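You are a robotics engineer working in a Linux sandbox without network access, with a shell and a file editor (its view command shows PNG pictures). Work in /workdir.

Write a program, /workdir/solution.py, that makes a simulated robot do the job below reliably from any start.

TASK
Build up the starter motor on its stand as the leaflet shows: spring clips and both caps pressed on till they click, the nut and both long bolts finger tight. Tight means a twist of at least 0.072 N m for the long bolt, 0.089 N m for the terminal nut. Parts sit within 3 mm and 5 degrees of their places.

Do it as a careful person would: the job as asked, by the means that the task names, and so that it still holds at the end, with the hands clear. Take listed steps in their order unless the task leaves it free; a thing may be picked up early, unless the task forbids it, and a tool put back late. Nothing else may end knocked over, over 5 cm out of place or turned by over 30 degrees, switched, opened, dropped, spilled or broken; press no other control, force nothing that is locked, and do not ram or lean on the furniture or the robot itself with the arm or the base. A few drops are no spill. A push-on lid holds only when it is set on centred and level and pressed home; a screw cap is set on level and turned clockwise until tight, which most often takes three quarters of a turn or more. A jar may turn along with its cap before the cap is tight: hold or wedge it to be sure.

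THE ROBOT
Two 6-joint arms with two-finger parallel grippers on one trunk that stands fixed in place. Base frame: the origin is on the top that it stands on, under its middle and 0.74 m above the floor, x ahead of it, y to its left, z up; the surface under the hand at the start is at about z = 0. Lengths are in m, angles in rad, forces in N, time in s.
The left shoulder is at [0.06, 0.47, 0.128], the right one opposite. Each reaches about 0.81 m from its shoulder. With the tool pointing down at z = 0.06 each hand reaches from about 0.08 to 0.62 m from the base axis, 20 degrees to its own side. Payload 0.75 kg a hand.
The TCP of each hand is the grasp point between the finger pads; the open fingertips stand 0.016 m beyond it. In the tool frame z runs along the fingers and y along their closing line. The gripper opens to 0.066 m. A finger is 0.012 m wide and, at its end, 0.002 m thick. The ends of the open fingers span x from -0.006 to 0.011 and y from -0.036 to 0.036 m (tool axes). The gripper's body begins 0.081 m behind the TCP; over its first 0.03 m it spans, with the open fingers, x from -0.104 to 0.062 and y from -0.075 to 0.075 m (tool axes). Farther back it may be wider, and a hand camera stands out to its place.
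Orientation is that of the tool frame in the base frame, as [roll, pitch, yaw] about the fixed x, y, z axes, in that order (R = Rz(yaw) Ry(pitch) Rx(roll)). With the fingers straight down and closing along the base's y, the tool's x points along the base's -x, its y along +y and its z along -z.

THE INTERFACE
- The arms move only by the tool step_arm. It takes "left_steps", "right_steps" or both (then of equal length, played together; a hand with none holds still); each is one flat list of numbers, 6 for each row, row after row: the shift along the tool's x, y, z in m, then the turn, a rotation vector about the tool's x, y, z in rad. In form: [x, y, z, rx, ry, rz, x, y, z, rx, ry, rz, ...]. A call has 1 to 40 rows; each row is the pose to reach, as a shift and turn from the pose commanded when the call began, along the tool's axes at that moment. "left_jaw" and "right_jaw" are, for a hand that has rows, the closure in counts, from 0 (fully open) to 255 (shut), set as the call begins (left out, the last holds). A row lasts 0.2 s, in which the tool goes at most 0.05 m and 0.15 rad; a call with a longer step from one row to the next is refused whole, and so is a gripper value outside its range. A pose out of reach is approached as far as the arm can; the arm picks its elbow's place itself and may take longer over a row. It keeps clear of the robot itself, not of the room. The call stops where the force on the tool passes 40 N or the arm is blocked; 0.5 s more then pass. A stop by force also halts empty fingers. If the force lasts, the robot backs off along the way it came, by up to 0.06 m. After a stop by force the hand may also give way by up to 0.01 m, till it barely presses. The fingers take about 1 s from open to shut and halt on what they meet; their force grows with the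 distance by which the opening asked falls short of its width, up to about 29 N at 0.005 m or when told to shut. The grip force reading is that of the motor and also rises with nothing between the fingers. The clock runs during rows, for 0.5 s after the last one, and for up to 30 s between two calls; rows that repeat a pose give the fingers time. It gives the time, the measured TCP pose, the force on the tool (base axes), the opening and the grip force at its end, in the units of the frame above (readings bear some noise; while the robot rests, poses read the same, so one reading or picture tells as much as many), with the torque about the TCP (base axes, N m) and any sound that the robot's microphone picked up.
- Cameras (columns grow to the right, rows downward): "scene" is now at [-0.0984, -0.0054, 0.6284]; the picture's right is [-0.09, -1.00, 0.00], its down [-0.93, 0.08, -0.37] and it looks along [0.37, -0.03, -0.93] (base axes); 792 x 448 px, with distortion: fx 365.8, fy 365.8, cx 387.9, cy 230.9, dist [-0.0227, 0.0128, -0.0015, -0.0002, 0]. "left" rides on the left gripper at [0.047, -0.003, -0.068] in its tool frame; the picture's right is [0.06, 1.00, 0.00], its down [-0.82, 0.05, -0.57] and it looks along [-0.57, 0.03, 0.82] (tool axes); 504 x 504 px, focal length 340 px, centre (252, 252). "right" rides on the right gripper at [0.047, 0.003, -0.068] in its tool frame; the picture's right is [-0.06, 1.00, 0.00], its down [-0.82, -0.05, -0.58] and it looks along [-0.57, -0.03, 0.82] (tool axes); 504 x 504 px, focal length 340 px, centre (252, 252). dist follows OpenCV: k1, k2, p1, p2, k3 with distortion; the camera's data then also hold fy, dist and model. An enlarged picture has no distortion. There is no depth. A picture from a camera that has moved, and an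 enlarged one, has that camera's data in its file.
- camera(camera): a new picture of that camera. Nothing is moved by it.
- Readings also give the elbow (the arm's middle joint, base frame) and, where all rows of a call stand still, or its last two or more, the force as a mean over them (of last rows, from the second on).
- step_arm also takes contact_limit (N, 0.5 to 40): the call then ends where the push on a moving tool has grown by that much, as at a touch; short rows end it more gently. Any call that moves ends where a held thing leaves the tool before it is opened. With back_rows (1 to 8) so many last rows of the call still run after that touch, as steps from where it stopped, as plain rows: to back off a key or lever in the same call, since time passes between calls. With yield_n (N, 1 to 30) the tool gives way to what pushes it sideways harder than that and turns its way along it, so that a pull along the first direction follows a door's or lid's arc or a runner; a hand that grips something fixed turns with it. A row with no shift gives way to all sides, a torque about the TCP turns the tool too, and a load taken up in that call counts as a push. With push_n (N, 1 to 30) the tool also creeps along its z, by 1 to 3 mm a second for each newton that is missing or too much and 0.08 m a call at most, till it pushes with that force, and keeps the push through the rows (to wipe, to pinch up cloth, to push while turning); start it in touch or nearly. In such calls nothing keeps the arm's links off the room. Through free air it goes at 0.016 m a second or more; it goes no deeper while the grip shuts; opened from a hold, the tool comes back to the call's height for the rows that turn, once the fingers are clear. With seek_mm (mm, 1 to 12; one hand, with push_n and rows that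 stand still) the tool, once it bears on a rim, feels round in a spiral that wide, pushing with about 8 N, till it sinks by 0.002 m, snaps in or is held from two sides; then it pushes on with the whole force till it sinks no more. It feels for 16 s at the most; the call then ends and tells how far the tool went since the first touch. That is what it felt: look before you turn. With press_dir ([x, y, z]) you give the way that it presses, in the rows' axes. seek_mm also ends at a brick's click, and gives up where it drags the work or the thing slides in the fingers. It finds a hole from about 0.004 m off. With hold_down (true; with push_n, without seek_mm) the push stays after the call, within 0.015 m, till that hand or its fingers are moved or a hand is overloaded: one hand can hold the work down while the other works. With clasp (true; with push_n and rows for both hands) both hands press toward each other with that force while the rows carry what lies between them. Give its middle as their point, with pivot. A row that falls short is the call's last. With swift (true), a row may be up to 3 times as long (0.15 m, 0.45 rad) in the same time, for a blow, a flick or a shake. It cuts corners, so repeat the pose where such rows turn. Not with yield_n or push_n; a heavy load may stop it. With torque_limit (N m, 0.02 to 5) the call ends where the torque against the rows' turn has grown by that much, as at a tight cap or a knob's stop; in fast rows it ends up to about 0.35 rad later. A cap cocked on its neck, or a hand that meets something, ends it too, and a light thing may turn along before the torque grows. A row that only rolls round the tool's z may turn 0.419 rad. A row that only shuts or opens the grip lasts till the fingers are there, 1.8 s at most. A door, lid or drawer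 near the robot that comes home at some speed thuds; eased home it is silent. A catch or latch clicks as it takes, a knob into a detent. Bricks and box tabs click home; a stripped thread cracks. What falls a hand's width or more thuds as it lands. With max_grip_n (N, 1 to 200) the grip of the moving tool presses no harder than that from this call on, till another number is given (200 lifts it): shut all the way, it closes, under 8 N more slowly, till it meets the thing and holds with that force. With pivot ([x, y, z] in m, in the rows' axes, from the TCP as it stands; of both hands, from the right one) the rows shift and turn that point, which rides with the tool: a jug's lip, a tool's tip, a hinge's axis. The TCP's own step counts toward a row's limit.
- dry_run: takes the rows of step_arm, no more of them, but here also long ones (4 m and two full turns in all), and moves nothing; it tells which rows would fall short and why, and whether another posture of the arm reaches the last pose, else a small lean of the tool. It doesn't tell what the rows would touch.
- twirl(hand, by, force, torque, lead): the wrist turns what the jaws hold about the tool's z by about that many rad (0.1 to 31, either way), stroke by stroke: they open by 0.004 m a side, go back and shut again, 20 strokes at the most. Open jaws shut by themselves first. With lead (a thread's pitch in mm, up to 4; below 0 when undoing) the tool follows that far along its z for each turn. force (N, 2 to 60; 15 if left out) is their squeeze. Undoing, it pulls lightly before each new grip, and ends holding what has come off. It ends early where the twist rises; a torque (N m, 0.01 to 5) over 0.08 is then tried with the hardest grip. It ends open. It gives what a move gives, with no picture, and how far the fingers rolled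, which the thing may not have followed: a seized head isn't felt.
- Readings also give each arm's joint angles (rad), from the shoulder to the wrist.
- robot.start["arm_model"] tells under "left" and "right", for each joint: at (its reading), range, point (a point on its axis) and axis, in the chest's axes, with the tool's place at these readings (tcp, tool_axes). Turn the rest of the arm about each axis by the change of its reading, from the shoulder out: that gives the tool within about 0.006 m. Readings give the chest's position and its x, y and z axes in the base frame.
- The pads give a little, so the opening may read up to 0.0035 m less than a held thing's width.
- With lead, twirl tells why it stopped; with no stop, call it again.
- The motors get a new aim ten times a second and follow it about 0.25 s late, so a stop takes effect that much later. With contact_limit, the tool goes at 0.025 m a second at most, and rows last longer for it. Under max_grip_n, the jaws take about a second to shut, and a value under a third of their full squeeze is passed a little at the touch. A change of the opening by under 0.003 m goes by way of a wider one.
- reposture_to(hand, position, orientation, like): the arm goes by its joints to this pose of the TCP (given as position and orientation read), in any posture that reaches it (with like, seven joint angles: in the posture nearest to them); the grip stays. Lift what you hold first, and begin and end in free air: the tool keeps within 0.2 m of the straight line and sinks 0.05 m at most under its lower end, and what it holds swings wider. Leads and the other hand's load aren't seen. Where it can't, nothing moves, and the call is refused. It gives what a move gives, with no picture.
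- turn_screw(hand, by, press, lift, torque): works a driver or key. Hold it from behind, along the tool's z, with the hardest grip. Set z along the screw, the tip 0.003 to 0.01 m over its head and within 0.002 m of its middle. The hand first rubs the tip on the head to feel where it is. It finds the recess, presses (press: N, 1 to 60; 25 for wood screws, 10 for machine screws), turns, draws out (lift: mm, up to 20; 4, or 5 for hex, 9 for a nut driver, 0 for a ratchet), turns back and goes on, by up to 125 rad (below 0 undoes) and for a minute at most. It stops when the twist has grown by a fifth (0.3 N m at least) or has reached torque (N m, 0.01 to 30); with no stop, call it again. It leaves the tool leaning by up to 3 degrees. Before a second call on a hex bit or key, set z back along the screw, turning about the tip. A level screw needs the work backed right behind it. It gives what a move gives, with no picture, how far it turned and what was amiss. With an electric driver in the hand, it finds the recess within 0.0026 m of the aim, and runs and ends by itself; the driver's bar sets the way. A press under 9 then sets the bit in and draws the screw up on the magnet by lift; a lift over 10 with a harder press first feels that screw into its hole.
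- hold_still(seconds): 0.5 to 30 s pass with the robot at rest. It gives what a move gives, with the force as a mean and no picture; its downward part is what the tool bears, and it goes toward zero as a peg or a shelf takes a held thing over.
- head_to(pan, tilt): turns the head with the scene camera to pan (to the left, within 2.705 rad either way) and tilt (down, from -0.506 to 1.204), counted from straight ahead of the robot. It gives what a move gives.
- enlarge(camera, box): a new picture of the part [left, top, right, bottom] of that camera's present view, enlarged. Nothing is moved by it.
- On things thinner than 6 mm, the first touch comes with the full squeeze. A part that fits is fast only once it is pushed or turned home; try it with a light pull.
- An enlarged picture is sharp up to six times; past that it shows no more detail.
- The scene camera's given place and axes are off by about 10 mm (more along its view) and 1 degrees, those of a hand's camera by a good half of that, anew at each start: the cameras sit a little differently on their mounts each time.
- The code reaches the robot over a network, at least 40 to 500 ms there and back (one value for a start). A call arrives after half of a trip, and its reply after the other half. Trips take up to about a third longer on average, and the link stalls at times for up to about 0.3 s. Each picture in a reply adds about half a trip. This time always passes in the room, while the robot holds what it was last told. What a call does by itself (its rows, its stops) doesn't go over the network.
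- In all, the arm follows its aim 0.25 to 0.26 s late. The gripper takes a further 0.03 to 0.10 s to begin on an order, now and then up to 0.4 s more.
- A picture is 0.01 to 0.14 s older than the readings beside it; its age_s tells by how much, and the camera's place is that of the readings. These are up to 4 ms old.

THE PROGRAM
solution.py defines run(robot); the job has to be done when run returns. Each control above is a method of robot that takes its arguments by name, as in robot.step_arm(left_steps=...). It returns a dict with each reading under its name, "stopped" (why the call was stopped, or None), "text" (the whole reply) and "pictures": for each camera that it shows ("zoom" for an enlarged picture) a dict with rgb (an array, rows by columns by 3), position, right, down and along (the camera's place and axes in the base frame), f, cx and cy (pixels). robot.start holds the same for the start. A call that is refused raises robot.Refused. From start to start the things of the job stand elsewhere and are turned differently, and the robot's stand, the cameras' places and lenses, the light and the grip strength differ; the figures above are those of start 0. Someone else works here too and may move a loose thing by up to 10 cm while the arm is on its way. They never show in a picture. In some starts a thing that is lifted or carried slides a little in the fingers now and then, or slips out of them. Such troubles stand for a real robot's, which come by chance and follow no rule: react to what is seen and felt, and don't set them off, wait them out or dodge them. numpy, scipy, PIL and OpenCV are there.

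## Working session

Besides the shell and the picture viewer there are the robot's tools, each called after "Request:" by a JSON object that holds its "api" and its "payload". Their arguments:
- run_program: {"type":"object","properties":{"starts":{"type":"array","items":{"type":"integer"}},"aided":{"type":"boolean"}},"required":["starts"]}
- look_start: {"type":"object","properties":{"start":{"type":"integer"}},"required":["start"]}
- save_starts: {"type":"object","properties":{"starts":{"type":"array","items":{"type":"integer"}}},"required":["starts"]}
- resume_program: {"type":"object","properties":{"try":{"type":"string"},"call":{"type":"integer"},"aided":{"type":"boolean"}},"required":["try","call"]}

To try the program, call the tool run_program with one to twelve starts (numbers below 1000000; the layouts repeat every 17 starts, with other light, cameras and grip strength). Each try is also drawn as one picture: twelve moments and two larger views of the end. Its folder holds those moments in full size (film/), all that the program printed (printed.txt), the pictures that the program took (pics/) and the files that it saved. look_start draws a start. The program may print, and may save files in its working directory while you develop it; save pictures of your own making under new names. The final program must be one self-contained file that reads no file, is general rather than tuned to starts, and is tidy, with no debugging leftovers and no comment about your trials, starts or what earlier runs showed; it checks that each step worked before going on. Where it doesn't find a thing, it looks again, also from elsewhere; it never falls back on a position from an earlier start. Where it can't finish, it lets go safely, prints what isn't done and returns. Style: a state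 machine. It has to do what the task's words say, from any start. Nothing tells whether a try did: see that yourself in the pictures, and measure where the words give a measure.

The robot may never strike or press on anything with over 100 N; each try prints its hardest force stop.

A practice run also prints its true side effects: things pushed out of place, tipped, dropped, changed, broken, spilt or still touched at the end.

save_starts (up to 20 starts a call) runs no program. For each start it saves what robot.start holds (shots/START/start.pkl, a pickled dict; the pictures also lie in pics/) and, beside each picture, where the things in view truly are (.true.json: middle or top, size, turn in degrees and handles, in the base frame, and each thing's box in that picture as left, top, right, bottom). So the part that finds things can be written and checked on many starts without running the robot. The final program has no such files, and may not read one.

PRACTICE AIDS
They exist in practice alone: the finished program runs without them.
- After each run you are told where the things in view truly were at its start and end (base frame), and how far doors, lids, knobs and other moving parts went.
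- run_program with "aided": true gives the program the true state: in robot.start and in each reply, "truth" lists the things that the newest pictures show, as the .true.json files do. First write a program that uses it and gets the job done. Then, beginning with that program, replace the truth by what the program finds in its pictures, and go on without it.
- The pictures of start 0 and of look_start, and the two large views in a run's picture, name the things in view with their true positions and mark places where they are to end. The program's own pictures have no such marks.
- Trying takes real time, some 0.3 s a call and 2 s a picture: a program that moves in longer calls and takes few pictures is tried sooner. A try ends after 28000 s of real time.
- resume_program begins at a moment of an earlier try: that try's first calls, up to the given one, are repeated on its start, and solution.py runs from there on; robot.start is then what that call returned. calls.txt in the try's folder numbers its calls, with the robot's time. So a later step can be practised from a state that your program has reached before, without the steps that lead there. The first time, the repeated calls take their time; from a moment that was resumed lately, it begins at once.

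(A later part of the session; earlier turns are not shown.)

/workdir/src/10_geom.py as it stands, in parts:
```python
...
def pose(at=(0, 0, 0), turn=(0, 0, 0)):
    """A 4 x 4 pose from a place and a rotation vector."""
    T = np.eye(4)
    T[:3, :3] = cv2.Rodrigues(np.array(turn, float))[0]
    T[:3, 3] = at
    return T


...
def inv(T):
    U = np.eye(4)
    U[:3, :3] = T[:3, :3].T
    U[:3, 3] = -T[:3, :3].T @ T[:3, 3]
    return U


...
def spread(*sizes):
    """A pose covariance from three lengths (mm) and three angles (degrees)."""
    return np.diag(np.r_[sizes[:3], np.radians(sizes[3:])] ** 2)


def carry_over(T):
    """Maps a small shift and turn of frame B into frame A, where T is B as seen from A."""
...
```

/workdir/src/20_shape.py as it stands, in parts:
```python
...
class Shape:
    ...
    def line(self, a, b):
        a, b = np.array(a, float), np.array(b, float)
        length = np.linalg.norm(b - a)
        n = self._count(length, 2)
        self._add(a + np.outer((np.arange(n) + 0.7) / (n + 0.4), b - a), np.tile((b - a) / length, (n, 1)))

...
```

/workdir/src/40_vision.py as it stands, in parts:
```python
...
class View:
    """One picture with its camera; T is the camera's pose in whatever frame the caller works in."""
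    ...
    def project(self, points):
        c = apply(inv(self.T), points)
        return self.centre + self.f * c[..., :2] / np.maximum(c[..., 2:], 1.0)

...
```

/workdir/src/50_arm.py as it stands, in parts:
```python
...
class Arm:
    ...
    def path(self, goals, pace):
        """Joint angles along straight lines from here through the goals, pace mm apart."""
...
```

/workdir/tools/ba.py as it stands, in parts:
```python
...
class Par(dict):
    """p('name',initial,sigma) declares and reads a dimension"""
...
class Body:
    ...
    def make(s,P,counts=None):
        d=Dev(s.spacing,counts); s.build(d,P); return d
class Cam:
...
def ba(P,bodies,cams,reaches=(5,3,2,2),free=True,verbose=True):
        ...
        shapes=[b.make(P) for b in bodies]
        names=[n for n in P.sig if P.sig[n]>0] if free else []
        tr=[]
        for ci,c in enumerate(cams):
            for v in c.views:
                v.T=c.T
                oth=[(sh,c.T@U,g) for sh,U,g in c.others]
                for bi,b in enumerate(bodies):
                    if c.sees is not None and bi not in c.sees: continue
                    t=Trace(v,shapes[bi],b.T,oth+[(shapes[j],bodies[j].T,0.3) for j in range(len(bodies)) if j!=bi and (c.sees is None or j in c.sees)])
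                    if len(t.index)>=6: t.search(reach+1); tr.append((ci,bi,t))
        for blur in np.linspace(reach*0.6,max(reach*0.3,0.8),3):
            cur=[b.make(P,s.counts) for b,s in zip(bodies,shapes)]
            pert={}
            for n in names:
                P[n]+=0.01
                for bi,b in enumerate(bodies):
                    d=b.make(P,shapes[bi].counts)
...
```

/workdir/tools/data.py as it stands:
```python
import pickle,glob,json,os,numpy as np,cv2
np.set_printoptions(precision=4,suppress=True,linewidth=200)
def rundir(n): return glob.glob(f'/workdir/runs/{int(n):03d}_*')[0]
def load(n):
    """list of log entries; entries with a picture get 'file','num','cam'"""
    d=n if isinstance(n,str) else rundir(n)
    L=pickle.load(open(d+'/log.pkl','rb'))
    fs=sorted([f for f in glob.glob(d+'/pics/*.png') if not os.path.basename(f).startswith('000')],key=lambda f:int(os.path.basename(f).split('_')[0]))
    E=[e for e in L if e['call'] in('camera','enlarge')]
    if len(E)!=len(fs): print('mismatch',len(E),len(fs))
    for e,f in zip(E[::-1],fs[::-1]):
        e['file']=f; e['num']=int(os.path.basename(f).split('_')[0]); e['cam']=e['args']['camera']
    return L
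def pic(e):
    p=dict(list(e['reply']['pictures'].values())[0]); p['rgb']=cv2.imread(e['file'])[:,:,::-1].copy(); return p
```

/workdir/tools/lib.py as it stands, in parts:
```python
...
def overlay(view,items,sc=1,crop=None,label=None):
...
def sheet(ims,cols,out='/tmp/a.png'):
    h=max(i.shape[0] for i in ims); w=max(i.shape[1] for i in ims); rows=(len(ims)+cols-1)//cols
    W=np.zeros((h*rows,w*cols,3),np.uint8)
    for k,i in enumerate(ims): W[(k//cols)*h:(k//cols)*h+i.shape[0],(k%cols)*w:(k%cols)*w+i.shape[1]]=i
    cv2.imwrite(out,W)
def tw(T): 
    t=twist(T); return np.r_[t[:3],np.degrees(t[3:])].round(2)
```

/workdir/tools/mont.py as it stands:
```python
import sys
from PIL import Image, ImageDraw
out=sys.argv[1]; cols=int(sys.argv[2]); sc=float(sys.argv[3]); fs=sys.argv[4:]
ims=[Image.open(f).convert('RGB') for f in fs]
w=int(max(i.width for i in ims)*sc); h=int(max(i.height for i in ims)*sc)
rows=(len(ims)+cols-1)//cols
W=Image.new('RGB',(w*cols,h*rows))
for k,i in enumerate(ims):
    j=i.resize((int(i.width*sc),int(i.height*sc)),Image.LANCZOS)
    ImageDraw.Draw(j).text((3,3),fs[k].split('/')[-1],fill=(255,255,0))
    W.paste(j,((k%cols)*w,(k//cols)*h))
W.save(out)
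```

View /tmp/a.png

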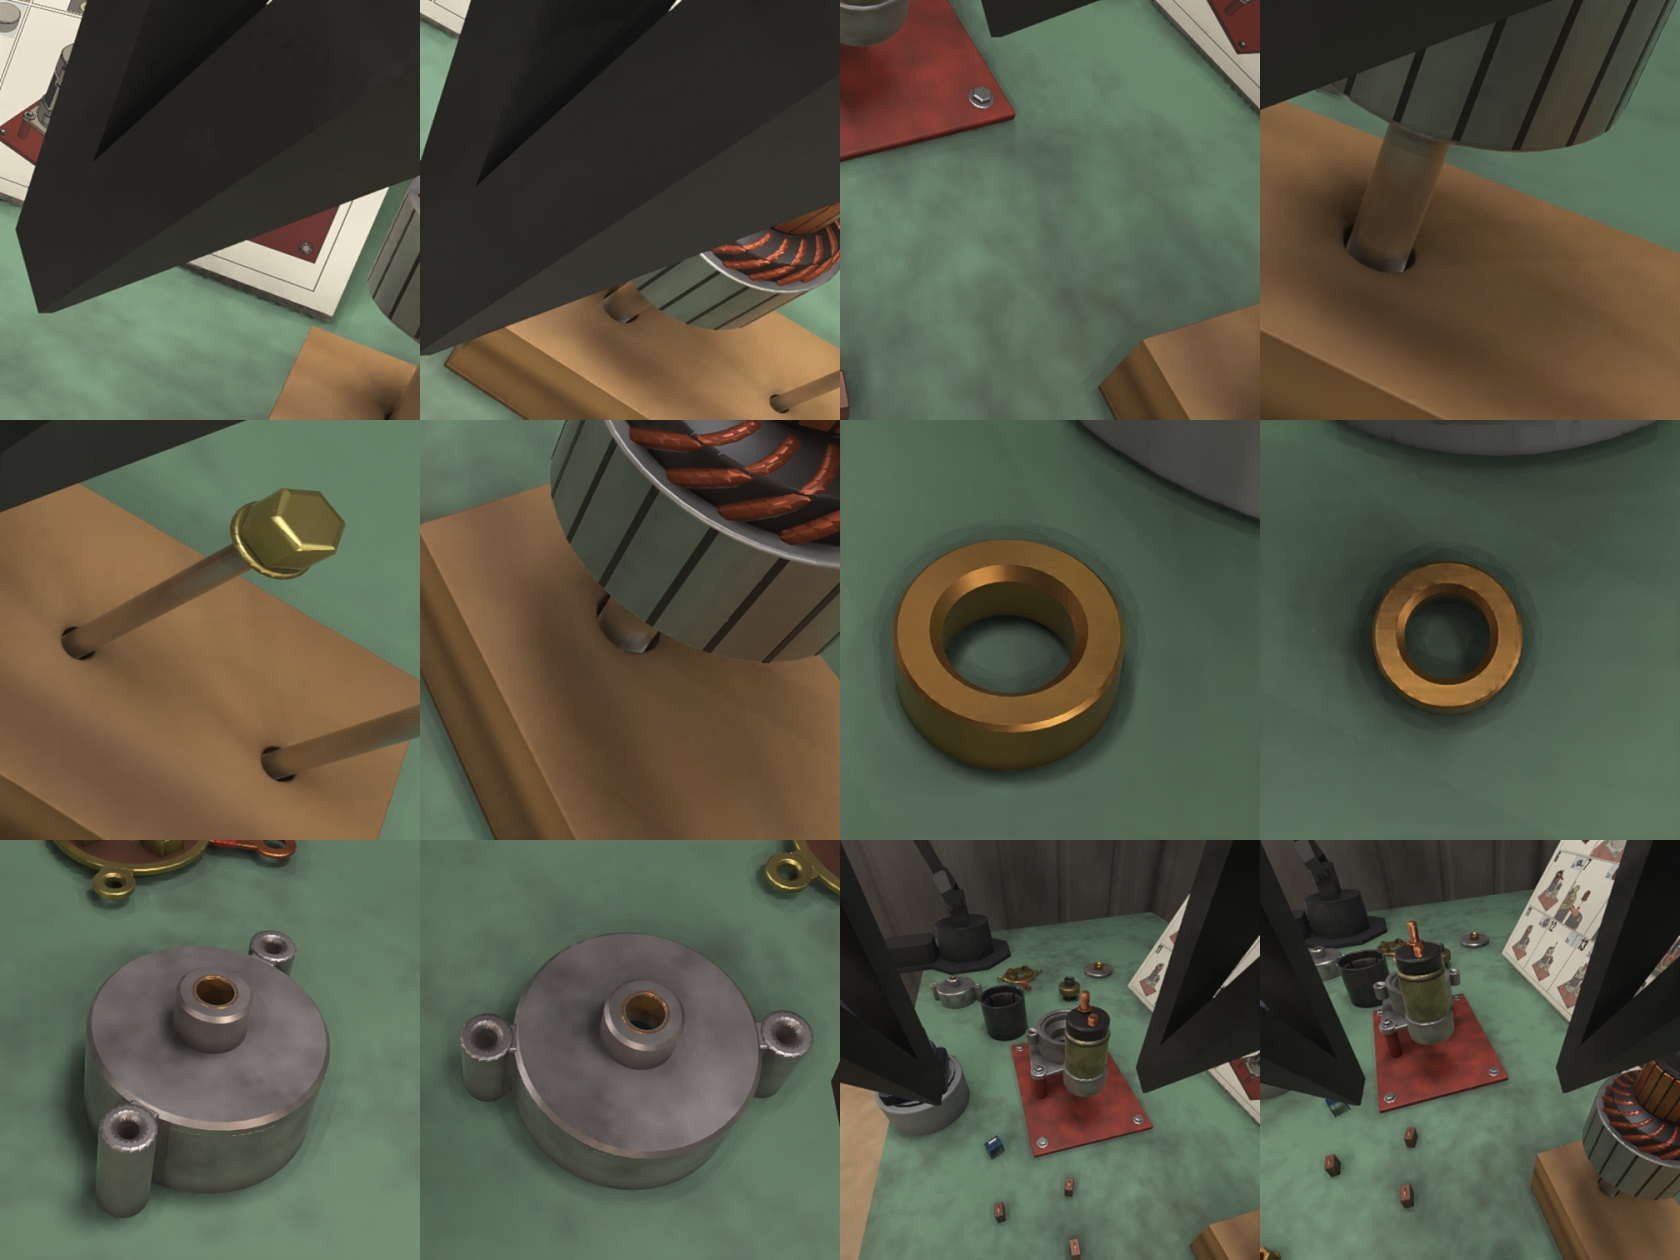

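```bash
cd /workdir && cat > t9.py <<'E'
import sys; sys.path.insert(0,'tools')
from lib import *
L=load(8)
for e in L:
    r=e['reply']
    if r.get('stopped'): print(e['n'],r['text'][:900]); print()
for e in L:
    r=e['reply']
    if e['call']=='step_arm' and 100<e['n']<205 and 'right_steps' in e['args']: print(e['n'],e['tag'],np.round(r['right_position'],3),np.round(r['right_orientation'],2),np.round(r['right_joint angles'],2),r['text'].split('\n')[0][:130] if 'short' in r['text'] or 'reach' in r['text'] else '')
E
python t9.py; grep -n "" runs/008_start0/note.txt | sed -n 18,40p | cut -c1-200
```

```text
91 time_s: 113.5
left_position: [0.3006, 0.4701, 0.3257]
left_orientation: [-3.141, -0.011, -3.14]
left_ft_force: [-1.0, -0.9, -0.5]
left_wrist_torque: [0.01, 0.01, 0.02]
left_width: 0.0659
left_grip_force: 0.1
left_joint angles: [0.0, -0.333, 0.0, 1.585, 0.0, 1.902, 0.002]
left_elbow: [0.0159, 0.472, 0.4319]
right_position: [0.1444, -0.2119, 0.0889]
right_orientation: [-3.094, -0.427, -2.145]
right_ft_force: [0.7, 0.5, 0.1]
right_wrist_torque: [0.16, -0.12, -0.04]
right_width: 0.0661
right_grip_force: 0.2
right_joint angles: [1.22, 0.115, 0.0, 1.974, 0.047, 1.48, 0.199]
right_elbow: [0.0894, -0.3841, 0.4164]
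right joints allow a turn about the tool's z of: [2.793, -3.142]
chest position: [0.0001, -0.0001, 0.128]
chest axes: [[1.0, 0.0, 0.0], [0.0, 1.0, 0.0], [0.0, 0.0, 1.0]]
head pan, tilt: [-0.087, 1.196]
stops so far: 1
stopped in row 9 (right hand): the arm was blocked (hand on somethin

103 clip [ 0.045 -0.119  0.061] [ 3.14  0.28 -2.43] [ 1.75  0.05  0.    2.13 -0.32  0.84  1.23] 
106 nut [ 0.008 -0.22   0.053] [-3.12  0.24 -3.13] [ 1.94 -0.08  0.    2.31 -0.25  1.03  2.07] 
109 nut [ 0.029 -0.196  0.06 ] [-3.12  0.    2.15] [ 1.67 -0.09  0.    2.28  0.02  0.97  2.64] 
112 nut [ 0.035 -0.216  0.09 ] [-3.   -0.32 -2.78] [ 1.49 -0.04  0.    2.15  0.24  1.31  1.02] 
113 nut [ 0.038 -0.227  0.065] [ 3.11 -0.47 -1.93] [1.52 0.09 0.   2.12 0.17 1.38 0.24] 
116 nut [ 0.034 -0.255  0.048] [ 3.14  0.17 -1.82] [ 1.75 -0.37  0.    2.6  -0.1   0.75  0.5 ] 
119 cap [-0.013 -0.272  0.042] [-3.1   0.24 -3.12] [ 2.1  -0.15  0.    2.45 -0.22  1.02  2.22] 
122 cap [ 0.006 -0.247  0.048] [-3.12  0.01  2.14] [ 1.79 -0.2   0.    2.44  0.02  0.92  2.78] 
125 cap [ 0.012 -0.262  0.086] [-3.   -0.32 -2.79] [ 1.57 -0.19  0.    2.33  0.26  1.26  1.09] 
126 cap [ 0.015 -0.273  0.056] [ 3.12 -0.47 -1.93] [ 1.6  -0.02  0.    2.3   0.21  1.3   0.3 ] 
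129 cap [ 0.009 -0.302  0.044] [ 3.13  0.17 -1.82] [ 1.98 -0.52  0.    2.72 -0.14  0.8   0.75] 
132 red [ 0.025 -0.321  0.082] [-3.1   0.18 -2.35] [ 2.04 -0.62  0.    2.63 -0.21  1.12  1.35] time_s: 165.8
135 red [ 0.022 -0.286  0.09 ] [-3.08 -0.02  2.91] [ 1.73 -0.42  0.    2.46  0.05  1.15  1.94] 
138 red [ 0.012 -0.297  0.119] [-3.03 -0.29 -2.  ] [ 1.76 -0.32  0.    2.31  0.07  1.45  0.58] 
139 red [ 0.054 -0.3    0.099] [ 3.06 -0.48 -1.16] [ 1.68 -0.17  0.    2.3  -0.07  1.5  -0.26] 
142 red [ 0.068 -0.323  0.083] [ 3.08  0.17 -1.1 ] [ 1.3  -0.71  0.    2.67  0.18  1.1  -0.82] 
145 red [ 0.034 -0.274  0.284] [ 3.04  0.18 -0.39] [ 1.5  -0.5   0.    1.87  0.21  1.81 -1.22] 
146 armature [ 0.022 -0.195  0.294] [-3.11  0.32 -1.75] [ 1.83 -0.44  0.    1.82 -0.17  1.48  0.44] 
147 armature [ 0.038 -0.181  0.22 ] [-3.12  0.38 -2.36] [ 1.88 -0.35  0.    2.   -0.35  1.34  1.15] 
150 armature [ 0.069 -0.149  0.31 ] [-3.14 -0.16 -2.4 ] [ 1.48 -0.01  0.    1.32  0.12  1.96  0.77] 
153 armature [ 0.118 -0.204  0.236] [ 3.09  0.25 -1.73] [ 1.3  -0.45  0.    2.    0.08  1.35 -0.13] 
156 armature [ 0.034 -0.094  0.282] [-3.11  0.16 -3.09] [ 1.72  0.11  0.    1.27 -0.16  1.82  1.63] 
157 armature [ 0.037 -0.092  0.244] [-3.09  0.15  3.08] [ 1.7   0.12  0.    1.38 -0.14  1.72  1.76] 
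160 bolt [ 0.122 -0.222  0.173] [-3.13  0.38 -2.4 ] [ 1.54 -0.51  0.    2.28 -0.31  1.13  0.91] 
163 bolt [ 0.143 -0.206  0.244] [-3.13 -0.16 -2.45] [ 1.22 -0.18  0.    1.72  0.07  1.74  0.53] 
166 bolt [ 0.177 -0.242  0.182] [ 3.09  0.25 -1.78] [ 0.99 -0.47  0.    2.2   0.15  1.2  -0.42] 
169 bolt [ 0.124 -0.157  0.276] [-3.11  0.16 -3.13] [ 1.47 -0.12  0.    1.56 -0.16  1.72  1.44] 
170 bolt [ 0.124 -0.165  0.188] [-3.08  0.17  3.04] [ 1.47 -0.11  0.    1.84 -0.17  1.47  1.6 ] 
173 bolt [ 0.166 -0.215  0.297] [-3.13 -0.06 -2.49] [ 1.16 -0.22  0.    1.57  0.02  1.84  0.52] 
18:63 width 66 66.0
19:67 width 45 45.199999999999996
20:71 width 25 25.0
21:75 width 10 9.700000000000001
22:79 width 0 0.1
23:83 width 66 66.10000000000001
24:91 STOPPED step_arm stopped in row 9 (right hand): the arm was blocked (hand on something outside); the commanded pose is now the measured one
25:176 left 0.68 866 innov [-0.54 -0.9  -0.61 -2.15 -1.82  1.26] sd [0.54 0.59 0.32 0.12 0.11 0.08]
26:178 left 0.73 1006 innov [ 2.38  3.68  3.1  -0.39  0.19  0.35] sd [0.39 0.47 0.24 0.1  0.08 0.06]
27:180 left 0.65 879 innov [-2.18  0.01 -3.83 -0.    0.31  0.38] sd [0.68 0.73 0.3  0.14 0.13 0.07]
28:183 left 0.72 965 innov [-0.57 -0.94  0.09  0.07  0.08  0.29] sd [0.36 0.37 0.29 0.07 0.07 0.08]
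29:183 no reach -2.6 0.1
30:185 left 0.72 761 innov [0.33 0.41 0.   0.03 0.03 0.1 ] sd [0.52 0.37 0.29 0.08 0.12 0.08]
31:185 x [ -7.74  -3.72  -0.62 -12.05  -1.47   0.98   6.86 -35.01 -31.15 -34.71   1.13   0.98  -1.44   4.48   4.66  -3.91  -2.47   3.19   6.47  -0.03   0.     0.04  -0.02   0.07   0.  ] sd [ 6.41  1.6
32:189 settle [ 0.2 -0.2 -1.9] [ 1.1 -0.4  0.4] [ 0.2 -0.5  1.8] [ 0.  -0.1  0.8] rot [-0.24 -0.    0.04]
33:194 descend [ 0.5 -0.3 -1. ] [-0.2  0.3  3.1] [-0.4  0.1 -0.5] [-0.5 -0.4 -1.5] [ 1.  -0.7  1.4] trim [-2.75 -2.76 -3.    9.67 -0.87 -4.99]
34:198 settle [-0.2  0.6 -2.1] [-0.1 -0.1 -2.7] [-0.1  0.2  0.9] [-0.8  0.3  0.5] rot [-0.04  0.23  0.11]
35:203 descend [-0.9  1.5 -2.2] [ 0.7  0.6 -2.7] [-0.4  1.   0.9] [-0.6  0.  -0.3] [ 0.9  0.7 -0.3] trim [ -2.7   -8.83  12.23  10.29 -10.29   0.95]
36:207 settle [-0.3  0.8 -0.1] [-0.4 -0.4 -0.1] [-0.  -0.1  2.4] [0.7 0.5 1.3] rot [-0.3   0.03 -0.04]
37:212 descend [ 0.6  0.4 -0.2] [ 0.7  0.8 -1.2] [ 0.3 -0.3 -0.3] [-0.5 -0.4  0.7] [-0.5 -0.6  0.1] trim [ -2.27  -8.55  13.03   6.98 -10.37  -0.78]
38:216 settle [ 0.8 -1.5  0.6] [ 0.1 -0.8  3.3] [-0.   0.3  1.7] [-0.3 -0.2 -1.2] rot [ 0.03  0.05 -0.09]
39:221 descend [-0.4 -0.2 -1.1] [-1.1 -0.4  1.3] [-0.4  0.  -1. ] [-0.2  0.2 -2.3] [-0.2 -0.2  0.5] trim [-1.27 -4.75  6.13  7.23 -7.94 -3.05]
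40:225 settle [-0.2  0.1 -5.4] [0.6 0.8 4.2] [-0.2 -1.1  0.6] [-0.6 -0.1  2.6] rot [-0.33  0.11  0.  ]
```

```bash
cd /workdir && cat > t9.py <<'E'
import sys; sys.path.insert(0,'tools')
from lib import *
import re,collections
seen=collections.Counter()
for n in (3,4,5,6,7,8,9):
  try: L=load(n)
  except Exception as x: continue
  for e in L:
    r=e['reply']
    for l in r.get('text','').split('\n'):
        if re.match(r'(time_s|left_|right_|chest|head pan)',l): continue
        k=re.sub(r'[-\d.]+','#',l)
        if not seen[k]: print(n,e['n'],l[:330])
        seen[k]+=1
L=load(8)
e=[e for e in L if e['n']==132][0]; print(np.reshape(e['args']['right_steps'],(-1,6)).round(3)[::3]); print(list(e['reply']))
E
python t9.py
```

```text
5 2 taken
5 3 5.99 times; it has an f, cx and cy of its own
5 17 right joints allow a turn about the tool's z of: [1.745, -4.189]
5 30 stops so far: 1, the hardest at 43 N
5 30 stopped in row 7 (right hand): the force on the tool passed its limit at 43 N (the readings are from after the stop); the commanded pose is now the measured one
5 36 right hand out of reach, approached as far as the arm can: row 7 (row 7: joint 5 at its end (1 is at the shoulder); short by 0.015 m and 0.105 rad)
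5 51 left joints allow a turn about the tool's z of: [4.189, -1.745]
5 70 left hand out of reach, approached as far as the arm can: row 7 (row 7: joint 5 at its end (1 is at the shoulder); short by 0.012 m and 0.087 rad)
8 91 stops so far: 1
8 91 stopped in row 9 (right hand): the arm was blocked (hand on something outside); the commanded pose is now the measured one
8 100 right hand out of reach, approached as far as the arm can: row 10 (row 10: the arm would meet the robot's body; short by 0.015 m and 0.0 rad)
8 259 left hand out of reach, approached as far as the arm can: row 9 (row 9: the arm would meet the robot's body; short by 0.002 m and 0.087 rad)
[[-0.005  0.003 -0.027 -0.009 -0.001 -0.013]
 [-0.002 -0.007 -0.043  0.053 -0.001  0.217]
 [ 0.007 -0.019 -0.042  0.147 -0.003  0.561]
 [ 0.01  -0.029 -0.046  0.217 -0.021  0.915]
 [ 0.017 -0.04  -0.047  0.294 -0.03   1.268]
 [ 0.028 -0.044 -0.009  0.299 -0.033  1.267]]
['stopped', 'text', 'time_s', 'left_position', 'left_orientation', 'left_ft_force', 'left_wrist_torque', 'left_width', 'left_grip_force', 'left_joint angles', 'left_elbow', 'right_position', 'right_orientation', 'right_ft_force', 'right_wrist_torque', 'right_width', 'right_grip_force', 'right_joint angles', 'right_elbow', 'right hand out of reach, approached as far as the arm can', "right joints allow a turn about the tool's z of", 'chest position', 'chest axes', 'head pan, tilt', 'stops so far', 'truth', 'pictures']
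```

```bash
cd /workdir && cat > t9.py <<'E'
import sys; sys.path.insert(0,'tools')
from lib import *
L=load(8)
for e in L:
    r=e['reply']
    for k in r:
        if 'out of reach' in k: print(e['n'],e['tag'],len(e['args'].get('right_steps',e['args'].get('left_steps')))//6,r[k],r['stopped'])
# command drift: accumulate commands, compare with reading
for h in ('right','left'):
  cmd=None
  for e in L:
    r=e['reply']
    if h+'_position' not in r: continue
    rd=pose(1000*np.array(r[h+'_position']),Rotation.from_euler('xyz',r[h+'_orientation']).as_rotvec())
    if cmd is None or r.get('stopped'): cmd=rd; continue
    if h+'_steps' in e['args']:
        s=np.array(e['args'][h+'_steps'][-6:]); cmd=cmd@pose(s[:3]*1e3,s[3:])
        d=tw(inv(cmd)@rd)
        if np.abs(d[:3]).max()>14 or np.abs(d[3:]).max()>2.5: print(h,e['n'],e['tag'],d,tw(rd)[:3],np.round(r[h+'_joint angles'],2)); cmd=rd
E
python t9.py
```

```text
100 clip 13 row 10 (row 10: the arm would meet the robot's body; short by 0.015 m and 0.0 rad) None
132 red 18 row 8 (row 8: the arm would meet the robot's body; short by 0.006 m and 0.157 rad) None
259 thrust collar 16 row 9 (row 9: the arm would meet the robot's body; short by 0.002 m and 0.087 rad) None
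right 14 servo [-4.    1.75 18.23  1.77  1.31  0.5 ] [187.4  24.3 217.5] [1.31 0.61 0.   0.7  0.03 1.83 0.83]
right 17 servo [  4.    -3.87 -18.73  -1.39  -1.75  -0.43] [185.7  22.8 216.6] [1.31 0.6  0.   0.72 0.03 1.82 0.82]
right 18 servo [-1.78  3.31 18.84  1.64  1.57 -0.22] [186.   23.9 212.2] [1.31 0.6  0.   0.74 0.03 1.8  0.83]
right 25 servo [  1.14  -4.24 -16.43  -2.01  -0.4    0.1 ] [174.8  -7.9 228.4] [1.31 0.44 0.   0.95 0.03 1.76 1.38]
right 26 servo [-1.97  2.96 16.46  1.87  0.61 -0.08] [174.8  -8.5 228.4] [1.31 0.44 0.   0.96 0.03 1.75 1.38]
right 27 servo [  1.44  -3.59 -16.78  -2.13  -0.69  -0.09] [174.4  -7.7 222.3] [1.32 0.44 0.   0.98 0.03 1.73 1.38]
right 28 servo [-0.7   3.61 16.4   2.21  0.45  0.25] [174.6  -7.5 222.8] [1.31 0.43 0.   0.98 0.03 1.73 1.38]
right 33 servo [  2.1   -3.67 -14.71  -1.97  -0.93   0.23] [188.2 -30.6 227. ] [1.27 0.36 0.   1.09 0.03 1.7  1.21]
right 34 servo [-2.82  3.2  14.87  1.76  0.97 -0.24] [188.9 -31.  227.1] [1.27 0.35 0.   1.09 0.04 1.7  1.2 ]
right 36 servo [  2.74  -3.99 -16.83  -2.02  -0.74   0.12] [187.9 -30.9 221.7] [1.27 0.35 0.   1.11 0.04 1.68 1.2 ]
right 37 servo [-2.23  2.18 16.54  2.06  0.81 -0.06] [188.  -31.4 220. ] [1.27 0.35 0.   1.12 0.03 1.67 1.2 ]
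right 39 servo [  3.34  -2.07 -17.32  -2.37  -0.78  -0.08] [188.3 -30.6 211.9] [1.27 0.34 0.   1.16 0.03 1.64 1.21]
right 41 servo [-2.42  2.87 14.62  2.    0.2   0.12] [173.7  14.2 226. ] [1.33 0.53 0.   0.81 0.03 1.79 1.34]
right 100 clip [  6.43   1.5  -16.39  -0.15  -0.13   0.39] [  78.7 -103.3   81.3] [ 1.58  0.37  0.    1.61 -0.12  1.53 -0.4 ]
right 132 red [  8.92  21.68 -40.66  -9.54   1.16 -43.46] [  24.9 -320.6   82.2] [ 2.04 -0.62  0.    2.63 -0.21  1.12  1.35]
left 186 servo [ 0.15 -3.29 17.17 -2.19 -1.26 -0.01] [186.1  33.7 213.9] [1.28 0.35 0.   1.14 0.03 1.67 1.77]
left 187 servo [ -0.13   4.38 -16.25   2.12   0.58  -0.16] [185.2  33.8 211.6] [1.27 0.35 0.   1.15 0.04 1.66 1.77]
left 190 servo [-1.66 -3.23 16.17 -2.23 -0.58  0.07] [185.8  33.7 209. ] [1.27 0.35 0.   1.16 0.04 1.66 1.77]
left 191 servo [  0.62   2.97 -14.17   2.21   0.55   0.1 ] [186.5  33.1 200.9] [1.27 0.35 0.   1.18 0.03 1.63 1.77]
left 192 servo [-0.11 -2.99 15.85 -2.13 -0.5   0.1 ] [186.7  33.2 200.5] [1.27 0.35 0.   1.18 0.04 1.63 1.76]
left 194 servo [  0.72   4.38 -16.37   2.08   0.24  -0.03] [185.3  33.9 190.6] [1.27 0.35 0.   1.22 0.04 1.6  1.77]
left 195 servo [-3.54 -4.   17.09 -2.34  0.91 -0.43] [175.    1.9 227.8] [1.32 0.49 0.   0.87 0.04 1.8  1.27]
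left 197 servo [  2.86   4.22 -17.7    2.53  -0.87   0.42] [174.9   2.2 224.8] [1.31 0.48 0.   0.9  0.04 1.78 1.27]
left 199 servo [-3.48 -3.89 17.4  -2.47  0.74  0.09] [175.7   0.9 223.9] [1.32 0.48 0.   0.9  0.03 1.78 1.26]
left 201 servo [  4.07   2.98 -17.95   2.35  -0.45  -0.01] [175.2   1.3 212.9] [1.31 0.48 0.   0.95 0.04 1.74 1.27]
left 202 servo [-3.69 -1.95 19.07 -2.21  0.61 -0.33] [175.4   2.2 210. ] [1.31 0.47 0.   0.96 0.04 1.73 1.27]
left 206 servo [  1.02   4.4  -14.61   1.83  -0.47  -0.19] [189.4 -20.9 221.9] [1.3  0.64 0.   0.64 0.04 1.89 1.39]
left 208 servo [ 0.91 -4.16 16.31 -1.97  0.41  0.15] [188.8 -21.5 220.5] [1.3  0.62 0.   0.66 0.04 1.87 1.38]
left 214 servo [  2.5    5.04 -14.03   1.94  -0.72   0.24] [175.5  24.7 211.9] [1.3  0.38 0.   1.1  0.03 1.69 1.3 ]
left 216 servo [-2.07 -3.42 15.67 -1.96  0.72 -0.27] [175.9  24.1 216.4] [1.3  0.38 0.   1.09 0.04 1.7  1.3 ]
left 218 servo [  0.28   3.52 -20.2    2.32  -0.51   0.43] [176.7  24.2 205.9] [1.3  0.38 0.   1.12 0.03 1.66 1.3 ]
left 219 servo [-2.4  -2.57 16.67 -2.11  0.4  -0.3 ] [176.   23.8 204.2] [1.3  0.38 0.   1.13 0.04 1.66 1.3 ]
left 223 servo [  4.38   1.85 -17.1    1.78  -0.99   0.23] [163.6   0.3 209.1] [1.34 0.47 0.   0.97 0.04 1.73 1.14]
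left 224 servo [-1.4  -1.3  21.46 -2.18  1.28  0.11] [164.4   2.2 212.7] [1.34 0.46 0.   0.97 0.04 1.74 1.14]
left 225 servo [  0.3    3.7  -17.49   1.9   -0.91  -0.13] [164.8   1.2 210.7] [1.34 0.47 0.   0.96 0.04 1.74 1.14]
left 259 thrust collar [ 35.    -3.93 -76.46   1.3   -5.8   -9.89] [ 25.3  94.2 139.2] [ 1.68  0.31  0.    1.49 -0.03  1.67 -0.08]
```

```bash
cd /workdir
cat > t9.py <<'E'
import sys; sys.path.insert(0,'tools')
from lib import *
L=load(8)
Z=[e for e in L if e['tag']=='fingers' and e['call']=='camera']
print([(e['num'],e['cam'],e['w']) for e in Z])
g=lambda im:(255*(im/255.)**0.45).astype(np.uint8)
sheet([g(cv2.resize(cv2.imread(e['file'])[150:],None,fx=1.6,fy=1.6,interpolation=cv2.INTER_CUBIC)) for e in (Z[0],Z[2],Z[7],Z[9])],2)
E
python t9.py
```

```text
[(76, 'right', 66.0), (80, 'right', 45.199999999999996), (85, 'right', 25.0), (89, 'right', 9.700000000000001), (94, 'right', 0.1), (98, 'right', 66.10000000000001), (269, 'left', 65.9), (273, 'left', 44.6), (277, 'left', 25.1), (282, 'left', 9.9), (286, 'left', 0.0), (290, 'left', 65.8)]
```

View /tmp/a.png

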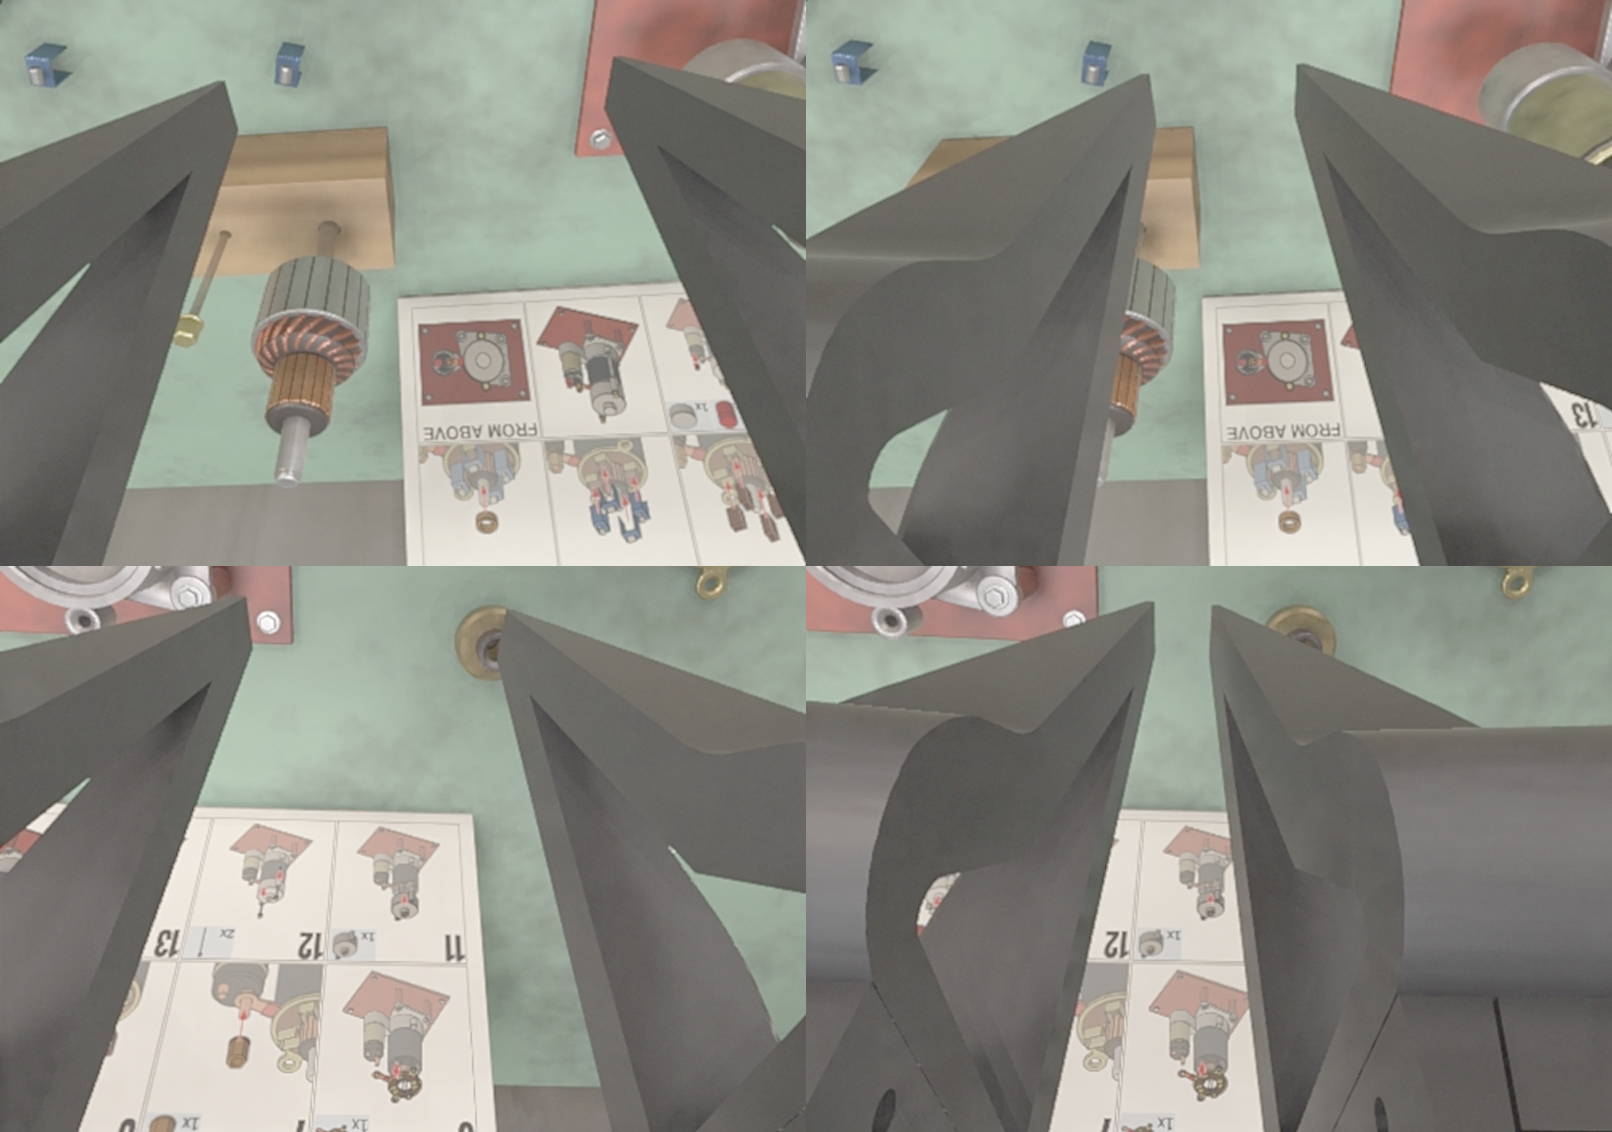

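```bash
cd /workdir && python - <<'E'
import re
s=open('tools/ba.py').read()
s=s.replace("if c.sees is not None and bi not in c.sees: continue","sees=getattr(v,'sees',c.sees)\n                    if sees is not None and bi not in sees: continue").replace("(c.sees is None or j in c.sees)","(sees is None or j in sees)")
open('tools/ba.py','w').write(s)
E
cat > t10.py <<'E'
import sys; sys.path.insert(0,'tools')
from ba import *
from scipy.optimize import least_squares
L=load(8)
Z=[e for e in L if e['tag']=='fingers' and e['call']=='camera']
M=inv(Z[0]['tool'])@Z[0]['T']; print(tw(M), tw(inv(Z[7]['tool'])@Z[7]['T']))
v=View(pic(Z[0]),M)
obs={(66,-1):[(222,81),(238,129),(192,171),(0,162),(101,565)],(66,1):[(614,57),(605,109),(659,146),(805,99),(805,564)],
(25,-1):[(342,74),(349,123),(327,165),(0,238),(282,565)],(25,1):[(492,65),(489,115),(519,153),(805,168),(613,565)]}
def res(x):
    r=[]; P=np.r_[x[:9],x[9],x[10],-20,x[11],x[12],-20].reshape(5,3)
    for (w,g),o in obs.items():
        o=np.array(o)/1.6+(0,150); p=v.project((P+(0,w/2,0))*(1,g,1)); r+=list((p[:3]-o[:3]).ravel())
        for a,b in((0,3),(1,4)):
            d=p[b]-p[a]; d/=np.linalg.norm(d); e=o[b]-p[a]; r.append(d[0]*e[1]-d[1]*e[0])
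    return r
s=least_squares(res,[6,1,16,-6,0,16,0,0,0,15,15,-10,0.]); print(s.x.round(2),np.round(s.fun,1))
E
python t10.py; tail -25 runs/008_start0/note.txt | cut -c1-150 | head -3; grep " x \[" -A1 runs/008_start0/note.txt
```

```text
[ 48.78  -0.56 -69.81 -26.63 -28.06  90.42] [ 45.99   2.05 -73.95 -28.38 -26.29  83.86]
[  9.25   0.26  15.1   -0.76   0.18  15.55   2.97   1.86  -2.71  17.21  14.71 -13.16   3.41] [ 1.9 -0.5  1.  -0.1  1.  -0.1 -0.5  2.5  1.7  0.5  0.9 -0.1  0.9  0.3 -0.6  2.1  1.1 -0.4  1.4 -0.1  0.7 -0.8 -0.2  0.7  1.3 -0.1  1.5  0.1  0.9  0.5 -0.2  0.8]
270 no reach field housing 1.0
270 no reach field housing -1.2
270 no reach field housing -1.3
13 x [ -5.65   2.15  -1.42   9.85  -1.42   7.22   7.16 -31.25 -15.79  38.74   0.61   0.74   1.81  -3.01  -0.54  -2.12   6.93   0.6    3.06   0.05  -0.06  -0.13   0.01  -0.12  -0.09] sd [ 6.28  1.71  1.16 13.35 13.36  4.8   5.8   1.25  3.11 10.08  2.53  3.74  2.46  0.55  0.44  0.8   1.05  5.55  7.91  0.77  0.76  0.77  0.78  0.76  0.79]
17 settle [-1.1 -0.6 -1.8] [-1.1 -0.8 -0.6] [ 0.3  0.7 -0.7] [ 0.6  1.  -0.9] rot [ 0.06  0.05 -0.44]
--
185 x [ -7.74  -3.72  -0.62 -12.05  -1.47   0.98   6.86 -35.01 -31.15 -34.71   1.13   0.98  -1.44   4.48   4.66  -3.91  -2.47   3.19   6.47  -0.03   0.     0.04  -0.02   0.07   0.  ] sd [ 6.41  1.69  1.11 13.84 13.63  4.34  5.56  1.34  2.87 10.23  2.23  3.73  2.49  0.54  0.43  0.71  1.03  5.55  7.83  0.8   0.8   0.8   0.8   0.8   0.8 ]
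189 settle [ 0.2 -0.2 -1.9] [ 1.1 -0.4  0.4] [ 0.2 -0.5  1.8] [ 0.  -0.1  0.8] rot [-0.24 -0.    0.04]
```

```bash
cd /workdir && cat > t10.py <<'E'
import sys; sys.path.insert(0,'tools')
from ba import *
L=load(8)
Z=[e for e in L if e['tag']=='fingers' and 'file' in e]
def fing(w):
    def b(s,p):
        for g in (1,-1):
            q=lambda x,y,z:(x,g*(y+w/2),z)
            A=q(p('ax',9.2),p('ay',.2,.5),p('az',15.3)); B=q(p('bx',-.8),p('by',.2,.5),p('bz',15.4)); A2=q(p('ax'),p('a2y',1.0,.5),p('a2z',15))
            s.name='tip'; s.line(A,B)
            s.name='outer'; s.line(A2,q(p('ox',16.5,3),p('oy',13,3),-15))
            s.name='inner'; s.line(B,q(p('ix',-13.2,3),p('iy',3.4,2),-20))
    return b
P=Par(); bodies=[]; cams=[]
for h in('right','left'):
    E=[e for e in Z if e['cam']==h]; e0=E[0]; M=inv(e0['tool'])@e0['T']; vs=[]
    for e in E:
        if e['call']=='camera': w=e['w']; bodies.append(Body(fing(w),np.eye(4),spread(.01,.1,.01,.01,.01,.01),0.7))
        if w<5: continue
        v=View(pic(e),M); v.sees=[len(bodies)-1]; v.w=w; vs.append(v)
    N=carry_over(inv(M)); cams.append(Cam(vs,M,N@spread(1.5,1.5,1.5,.3,.3,.7)@N.T))
ba(P,bodies,cams,(10,6,4,3,2,2))
for c in cams: print(tw(c.T0),tw(c.T), tw(c.T@inv(c.T0)))
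print([tw(b.T)[1] for b in bodies])
g=lambda im:(255*(im/255.)**0.5).astype(np.uint8)
vs=[cams[0].views[i] for i in (0,5,7)]+[cams[1].views[i] for i in (2,5,7)]
sheet([g(overlay(v,[(bodies[v.sees[0]].make(P),bodies[v.sees[0]].T)])) for v in vs],3)
E
python t10.py | cut -c1-600
```

```text
ax=9.04(~0.7) ay=0.03 az=15.34(~0.7) bx=-0.56(~0.7) by=-0.08 bz=15.03(~0.7) a2y=1.35(~0.4) a2z=16.29(~1.0) ox=15.31(~0.7) oy=15.11(~0.3) ix=-13.23(~0.8) iy=3.51
scores 0:tip=0.66 0:outer=0.88 0:inner=0.82 cam:0=0.82 1:tip=0.87 1:outer=0.89 1:inner=0.87 2:tip=0.88 2:outer=0.86 2:inner=0.84 3:tip=0.59 3:outer=0.89 3:inner=0.58 5:tip=0.78 5:outer=0.88 5:inner=0.90 6:tip=0.73 6:outer=0.82 6:inner=0.81 cam:1=0.77 7:tip=0.31 7:outer=0.78 7:inner=0.59 8:tip=0.79 8:outer=0.77 8:inner=0.79 9:tip=0.88 9:outer=0.72 9:inner=0.89 11:tip=0.89 11:outer=0.86 11:inner=0.87
[ 48.78  -0.56 -69.81 -26.63 -28.06  90.42] [ 48.84   0.49 -70.31 -26.39 -28.27  90.76] [ 0.12  0.51 -0.46  0.16  0.05  0.4 ]
[ 45.99   2.05 -73.95 -28.38 -26.29  83.86] [ 46.16   1.28 -74.7  -28.64 -26.12  83.91] [ 0.12 -0.39 -0.78 -0.28 -0.04 -0.03]
[np.float64(-0.06), np.float64(0.01), np.float64(-0.0), np.float64(0.11), np.float64(0.0), np.float64(-0.06), np.float64(0.05), np.float64(0.15), np.float64(-0.06), np.float64(-0.07), np.float64(0.0), np.float64(-0.06)]
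```

View /tmp/a.png

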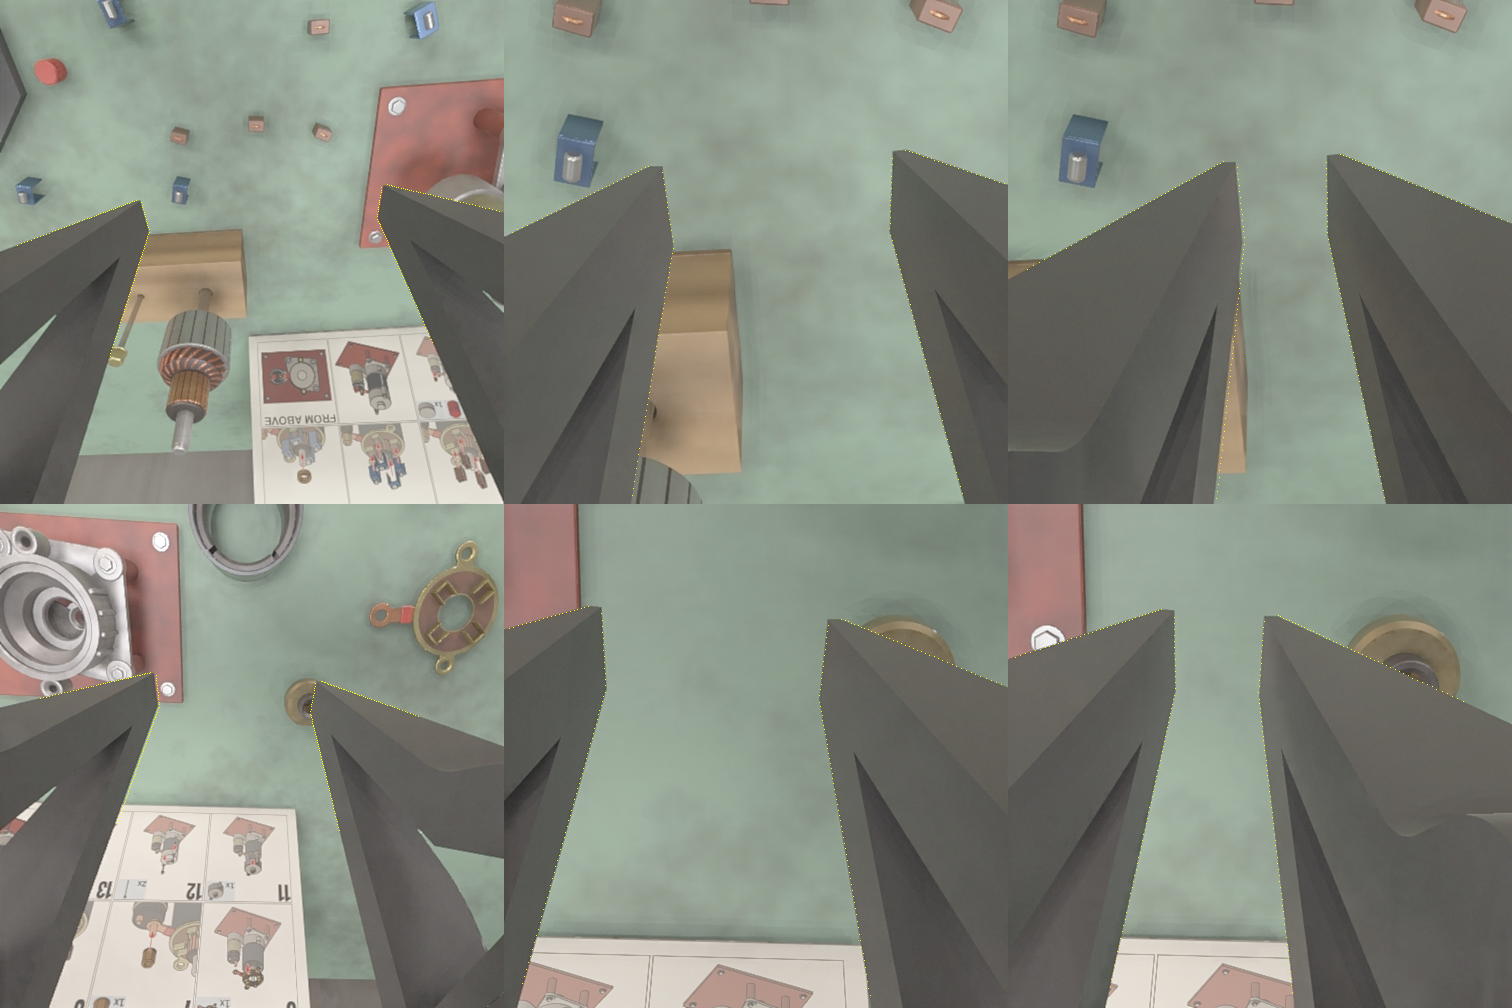

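```bash
cd /workdir
python - <<'E'
import pickle,numpy as np,json
np.set_printoptions(precision=3,suppress=True)
s=pickle.load(open('shots/0/start.pkl','rb'))
for h in('left','right'):
    for k,v in s['arm_model'][h].items(): print(h,k,np.array(v).tolist())
print([t['name'] for t in json.load(open('shots/0/pics/000_left.true.json'))['things']])
print(json.load(open('shots/0/pics/000_scene.true.json'))['things'][0])
E
python tools/mont.py /tmp/a.png 3 0.7 shots/{1,2,3,5,7,9,11,13,15}/pics/000_scene.png
```

```text
left at [0.00157, -0.33632, 0.0, 1.58598, -0.00175, 1.89979, 0.00175]
left range [[-3.05433, 3.05433], [-1.81514, 1.22173], [0.0, 0.0], [0.03491, 3.10669], [-3.05433, 3.05433], [-1.8326, 2.19911], [-3.05433, 3.05433]]
left point [[0.06, 0.47, -0.048], [0.06, 0.47, 0.0], [0.06, 0.47, 0.0], [0.0172, 0.4701, 0.3029], [0.207, 0.4698, 0.366], [0.3019, 0.4696, 0.3976], [0.3011, 0.4698, 0.2928]]
left axis [[0.0, 0.0, -1.0], [0.0016, 1.0, 0.0], [0.0, 0.0, 0.0], [0.0016, 1.0, 0.0], [-0.9489, 0.0015, -0.3156], [0.001, 1.0, 0.0016], [0.0079, -0.0016, 1.0]]
left slides [False, False, False, False, False, False, False]
left tcp [0.3004, 0.4699, 0.1978]
left tool_axes [[-1.0, -0.0014, 0.0071], [-0.0014, 1.0, 0.0016], [-0.0071, 0.0016, -1.0]]
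right at [0.62779, -0.1953, 0.0, 1.39749, -0.00017, 1.94674, 0.62675]
right range [[-3.05433, 3.05433], [-1.81514, 1.22173], [0.0, 0.0], [0.03491, 3.10669], [-3.05433, 3.05433], [-1.8326, 2.19911], [-3.05433, 3.05433]]
right point [[0.06, -0.47, -0.048], [0.06, -0.47, 0.0], [0.06, -0.47, 0.0], [0.0602, -0.4699, 0.3059], [0.2111, -0.3603, 0.378], [0.2866, -0.3055, 0.414], [0.286, -0.306, 0.3093]]
right axis [[0.0, 0.0, 1.0], [-0.5874, 0.8093, 0.0], [0.0, 0.0, 0.0], [-0.5874, 0.8093, 0.0], [0.7549, 0.548, 0.3604], [-0.5874, 0.8093, -0.0002], [-0.0057, -0.0044, -1.0]]
right slides [False, False, False, False, False, False, False]
right tcp [0.2856, -0.3064, 0.2143]
right tool_axes [[-1.0, -0.0003, 0.0049], [-0.0003, 1.0, -0.0044], [-0.0049, -0.0044, -1.0]]
['drive pinion', 'round centre plate', 'field housing', 'small armature', 'strapped brush holder', 'thrust collar', 'eared end cover', 'copper brush', 'copper brush', 'copper brush', 'copper brush', 'spring clip', 'spring clip', 'spring clip', 'spring clip', 'long bolt']
{'name': 'drive pinion', 'centre': [0.243, 0.191, 0.022], 'size': [0.04, 0.04, 0.043], 'yaw': -69.0, 'tilt': 0, 'foot_top_z': [0.0, 0.043], 'box': [252, 171, 276, 194]}
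```

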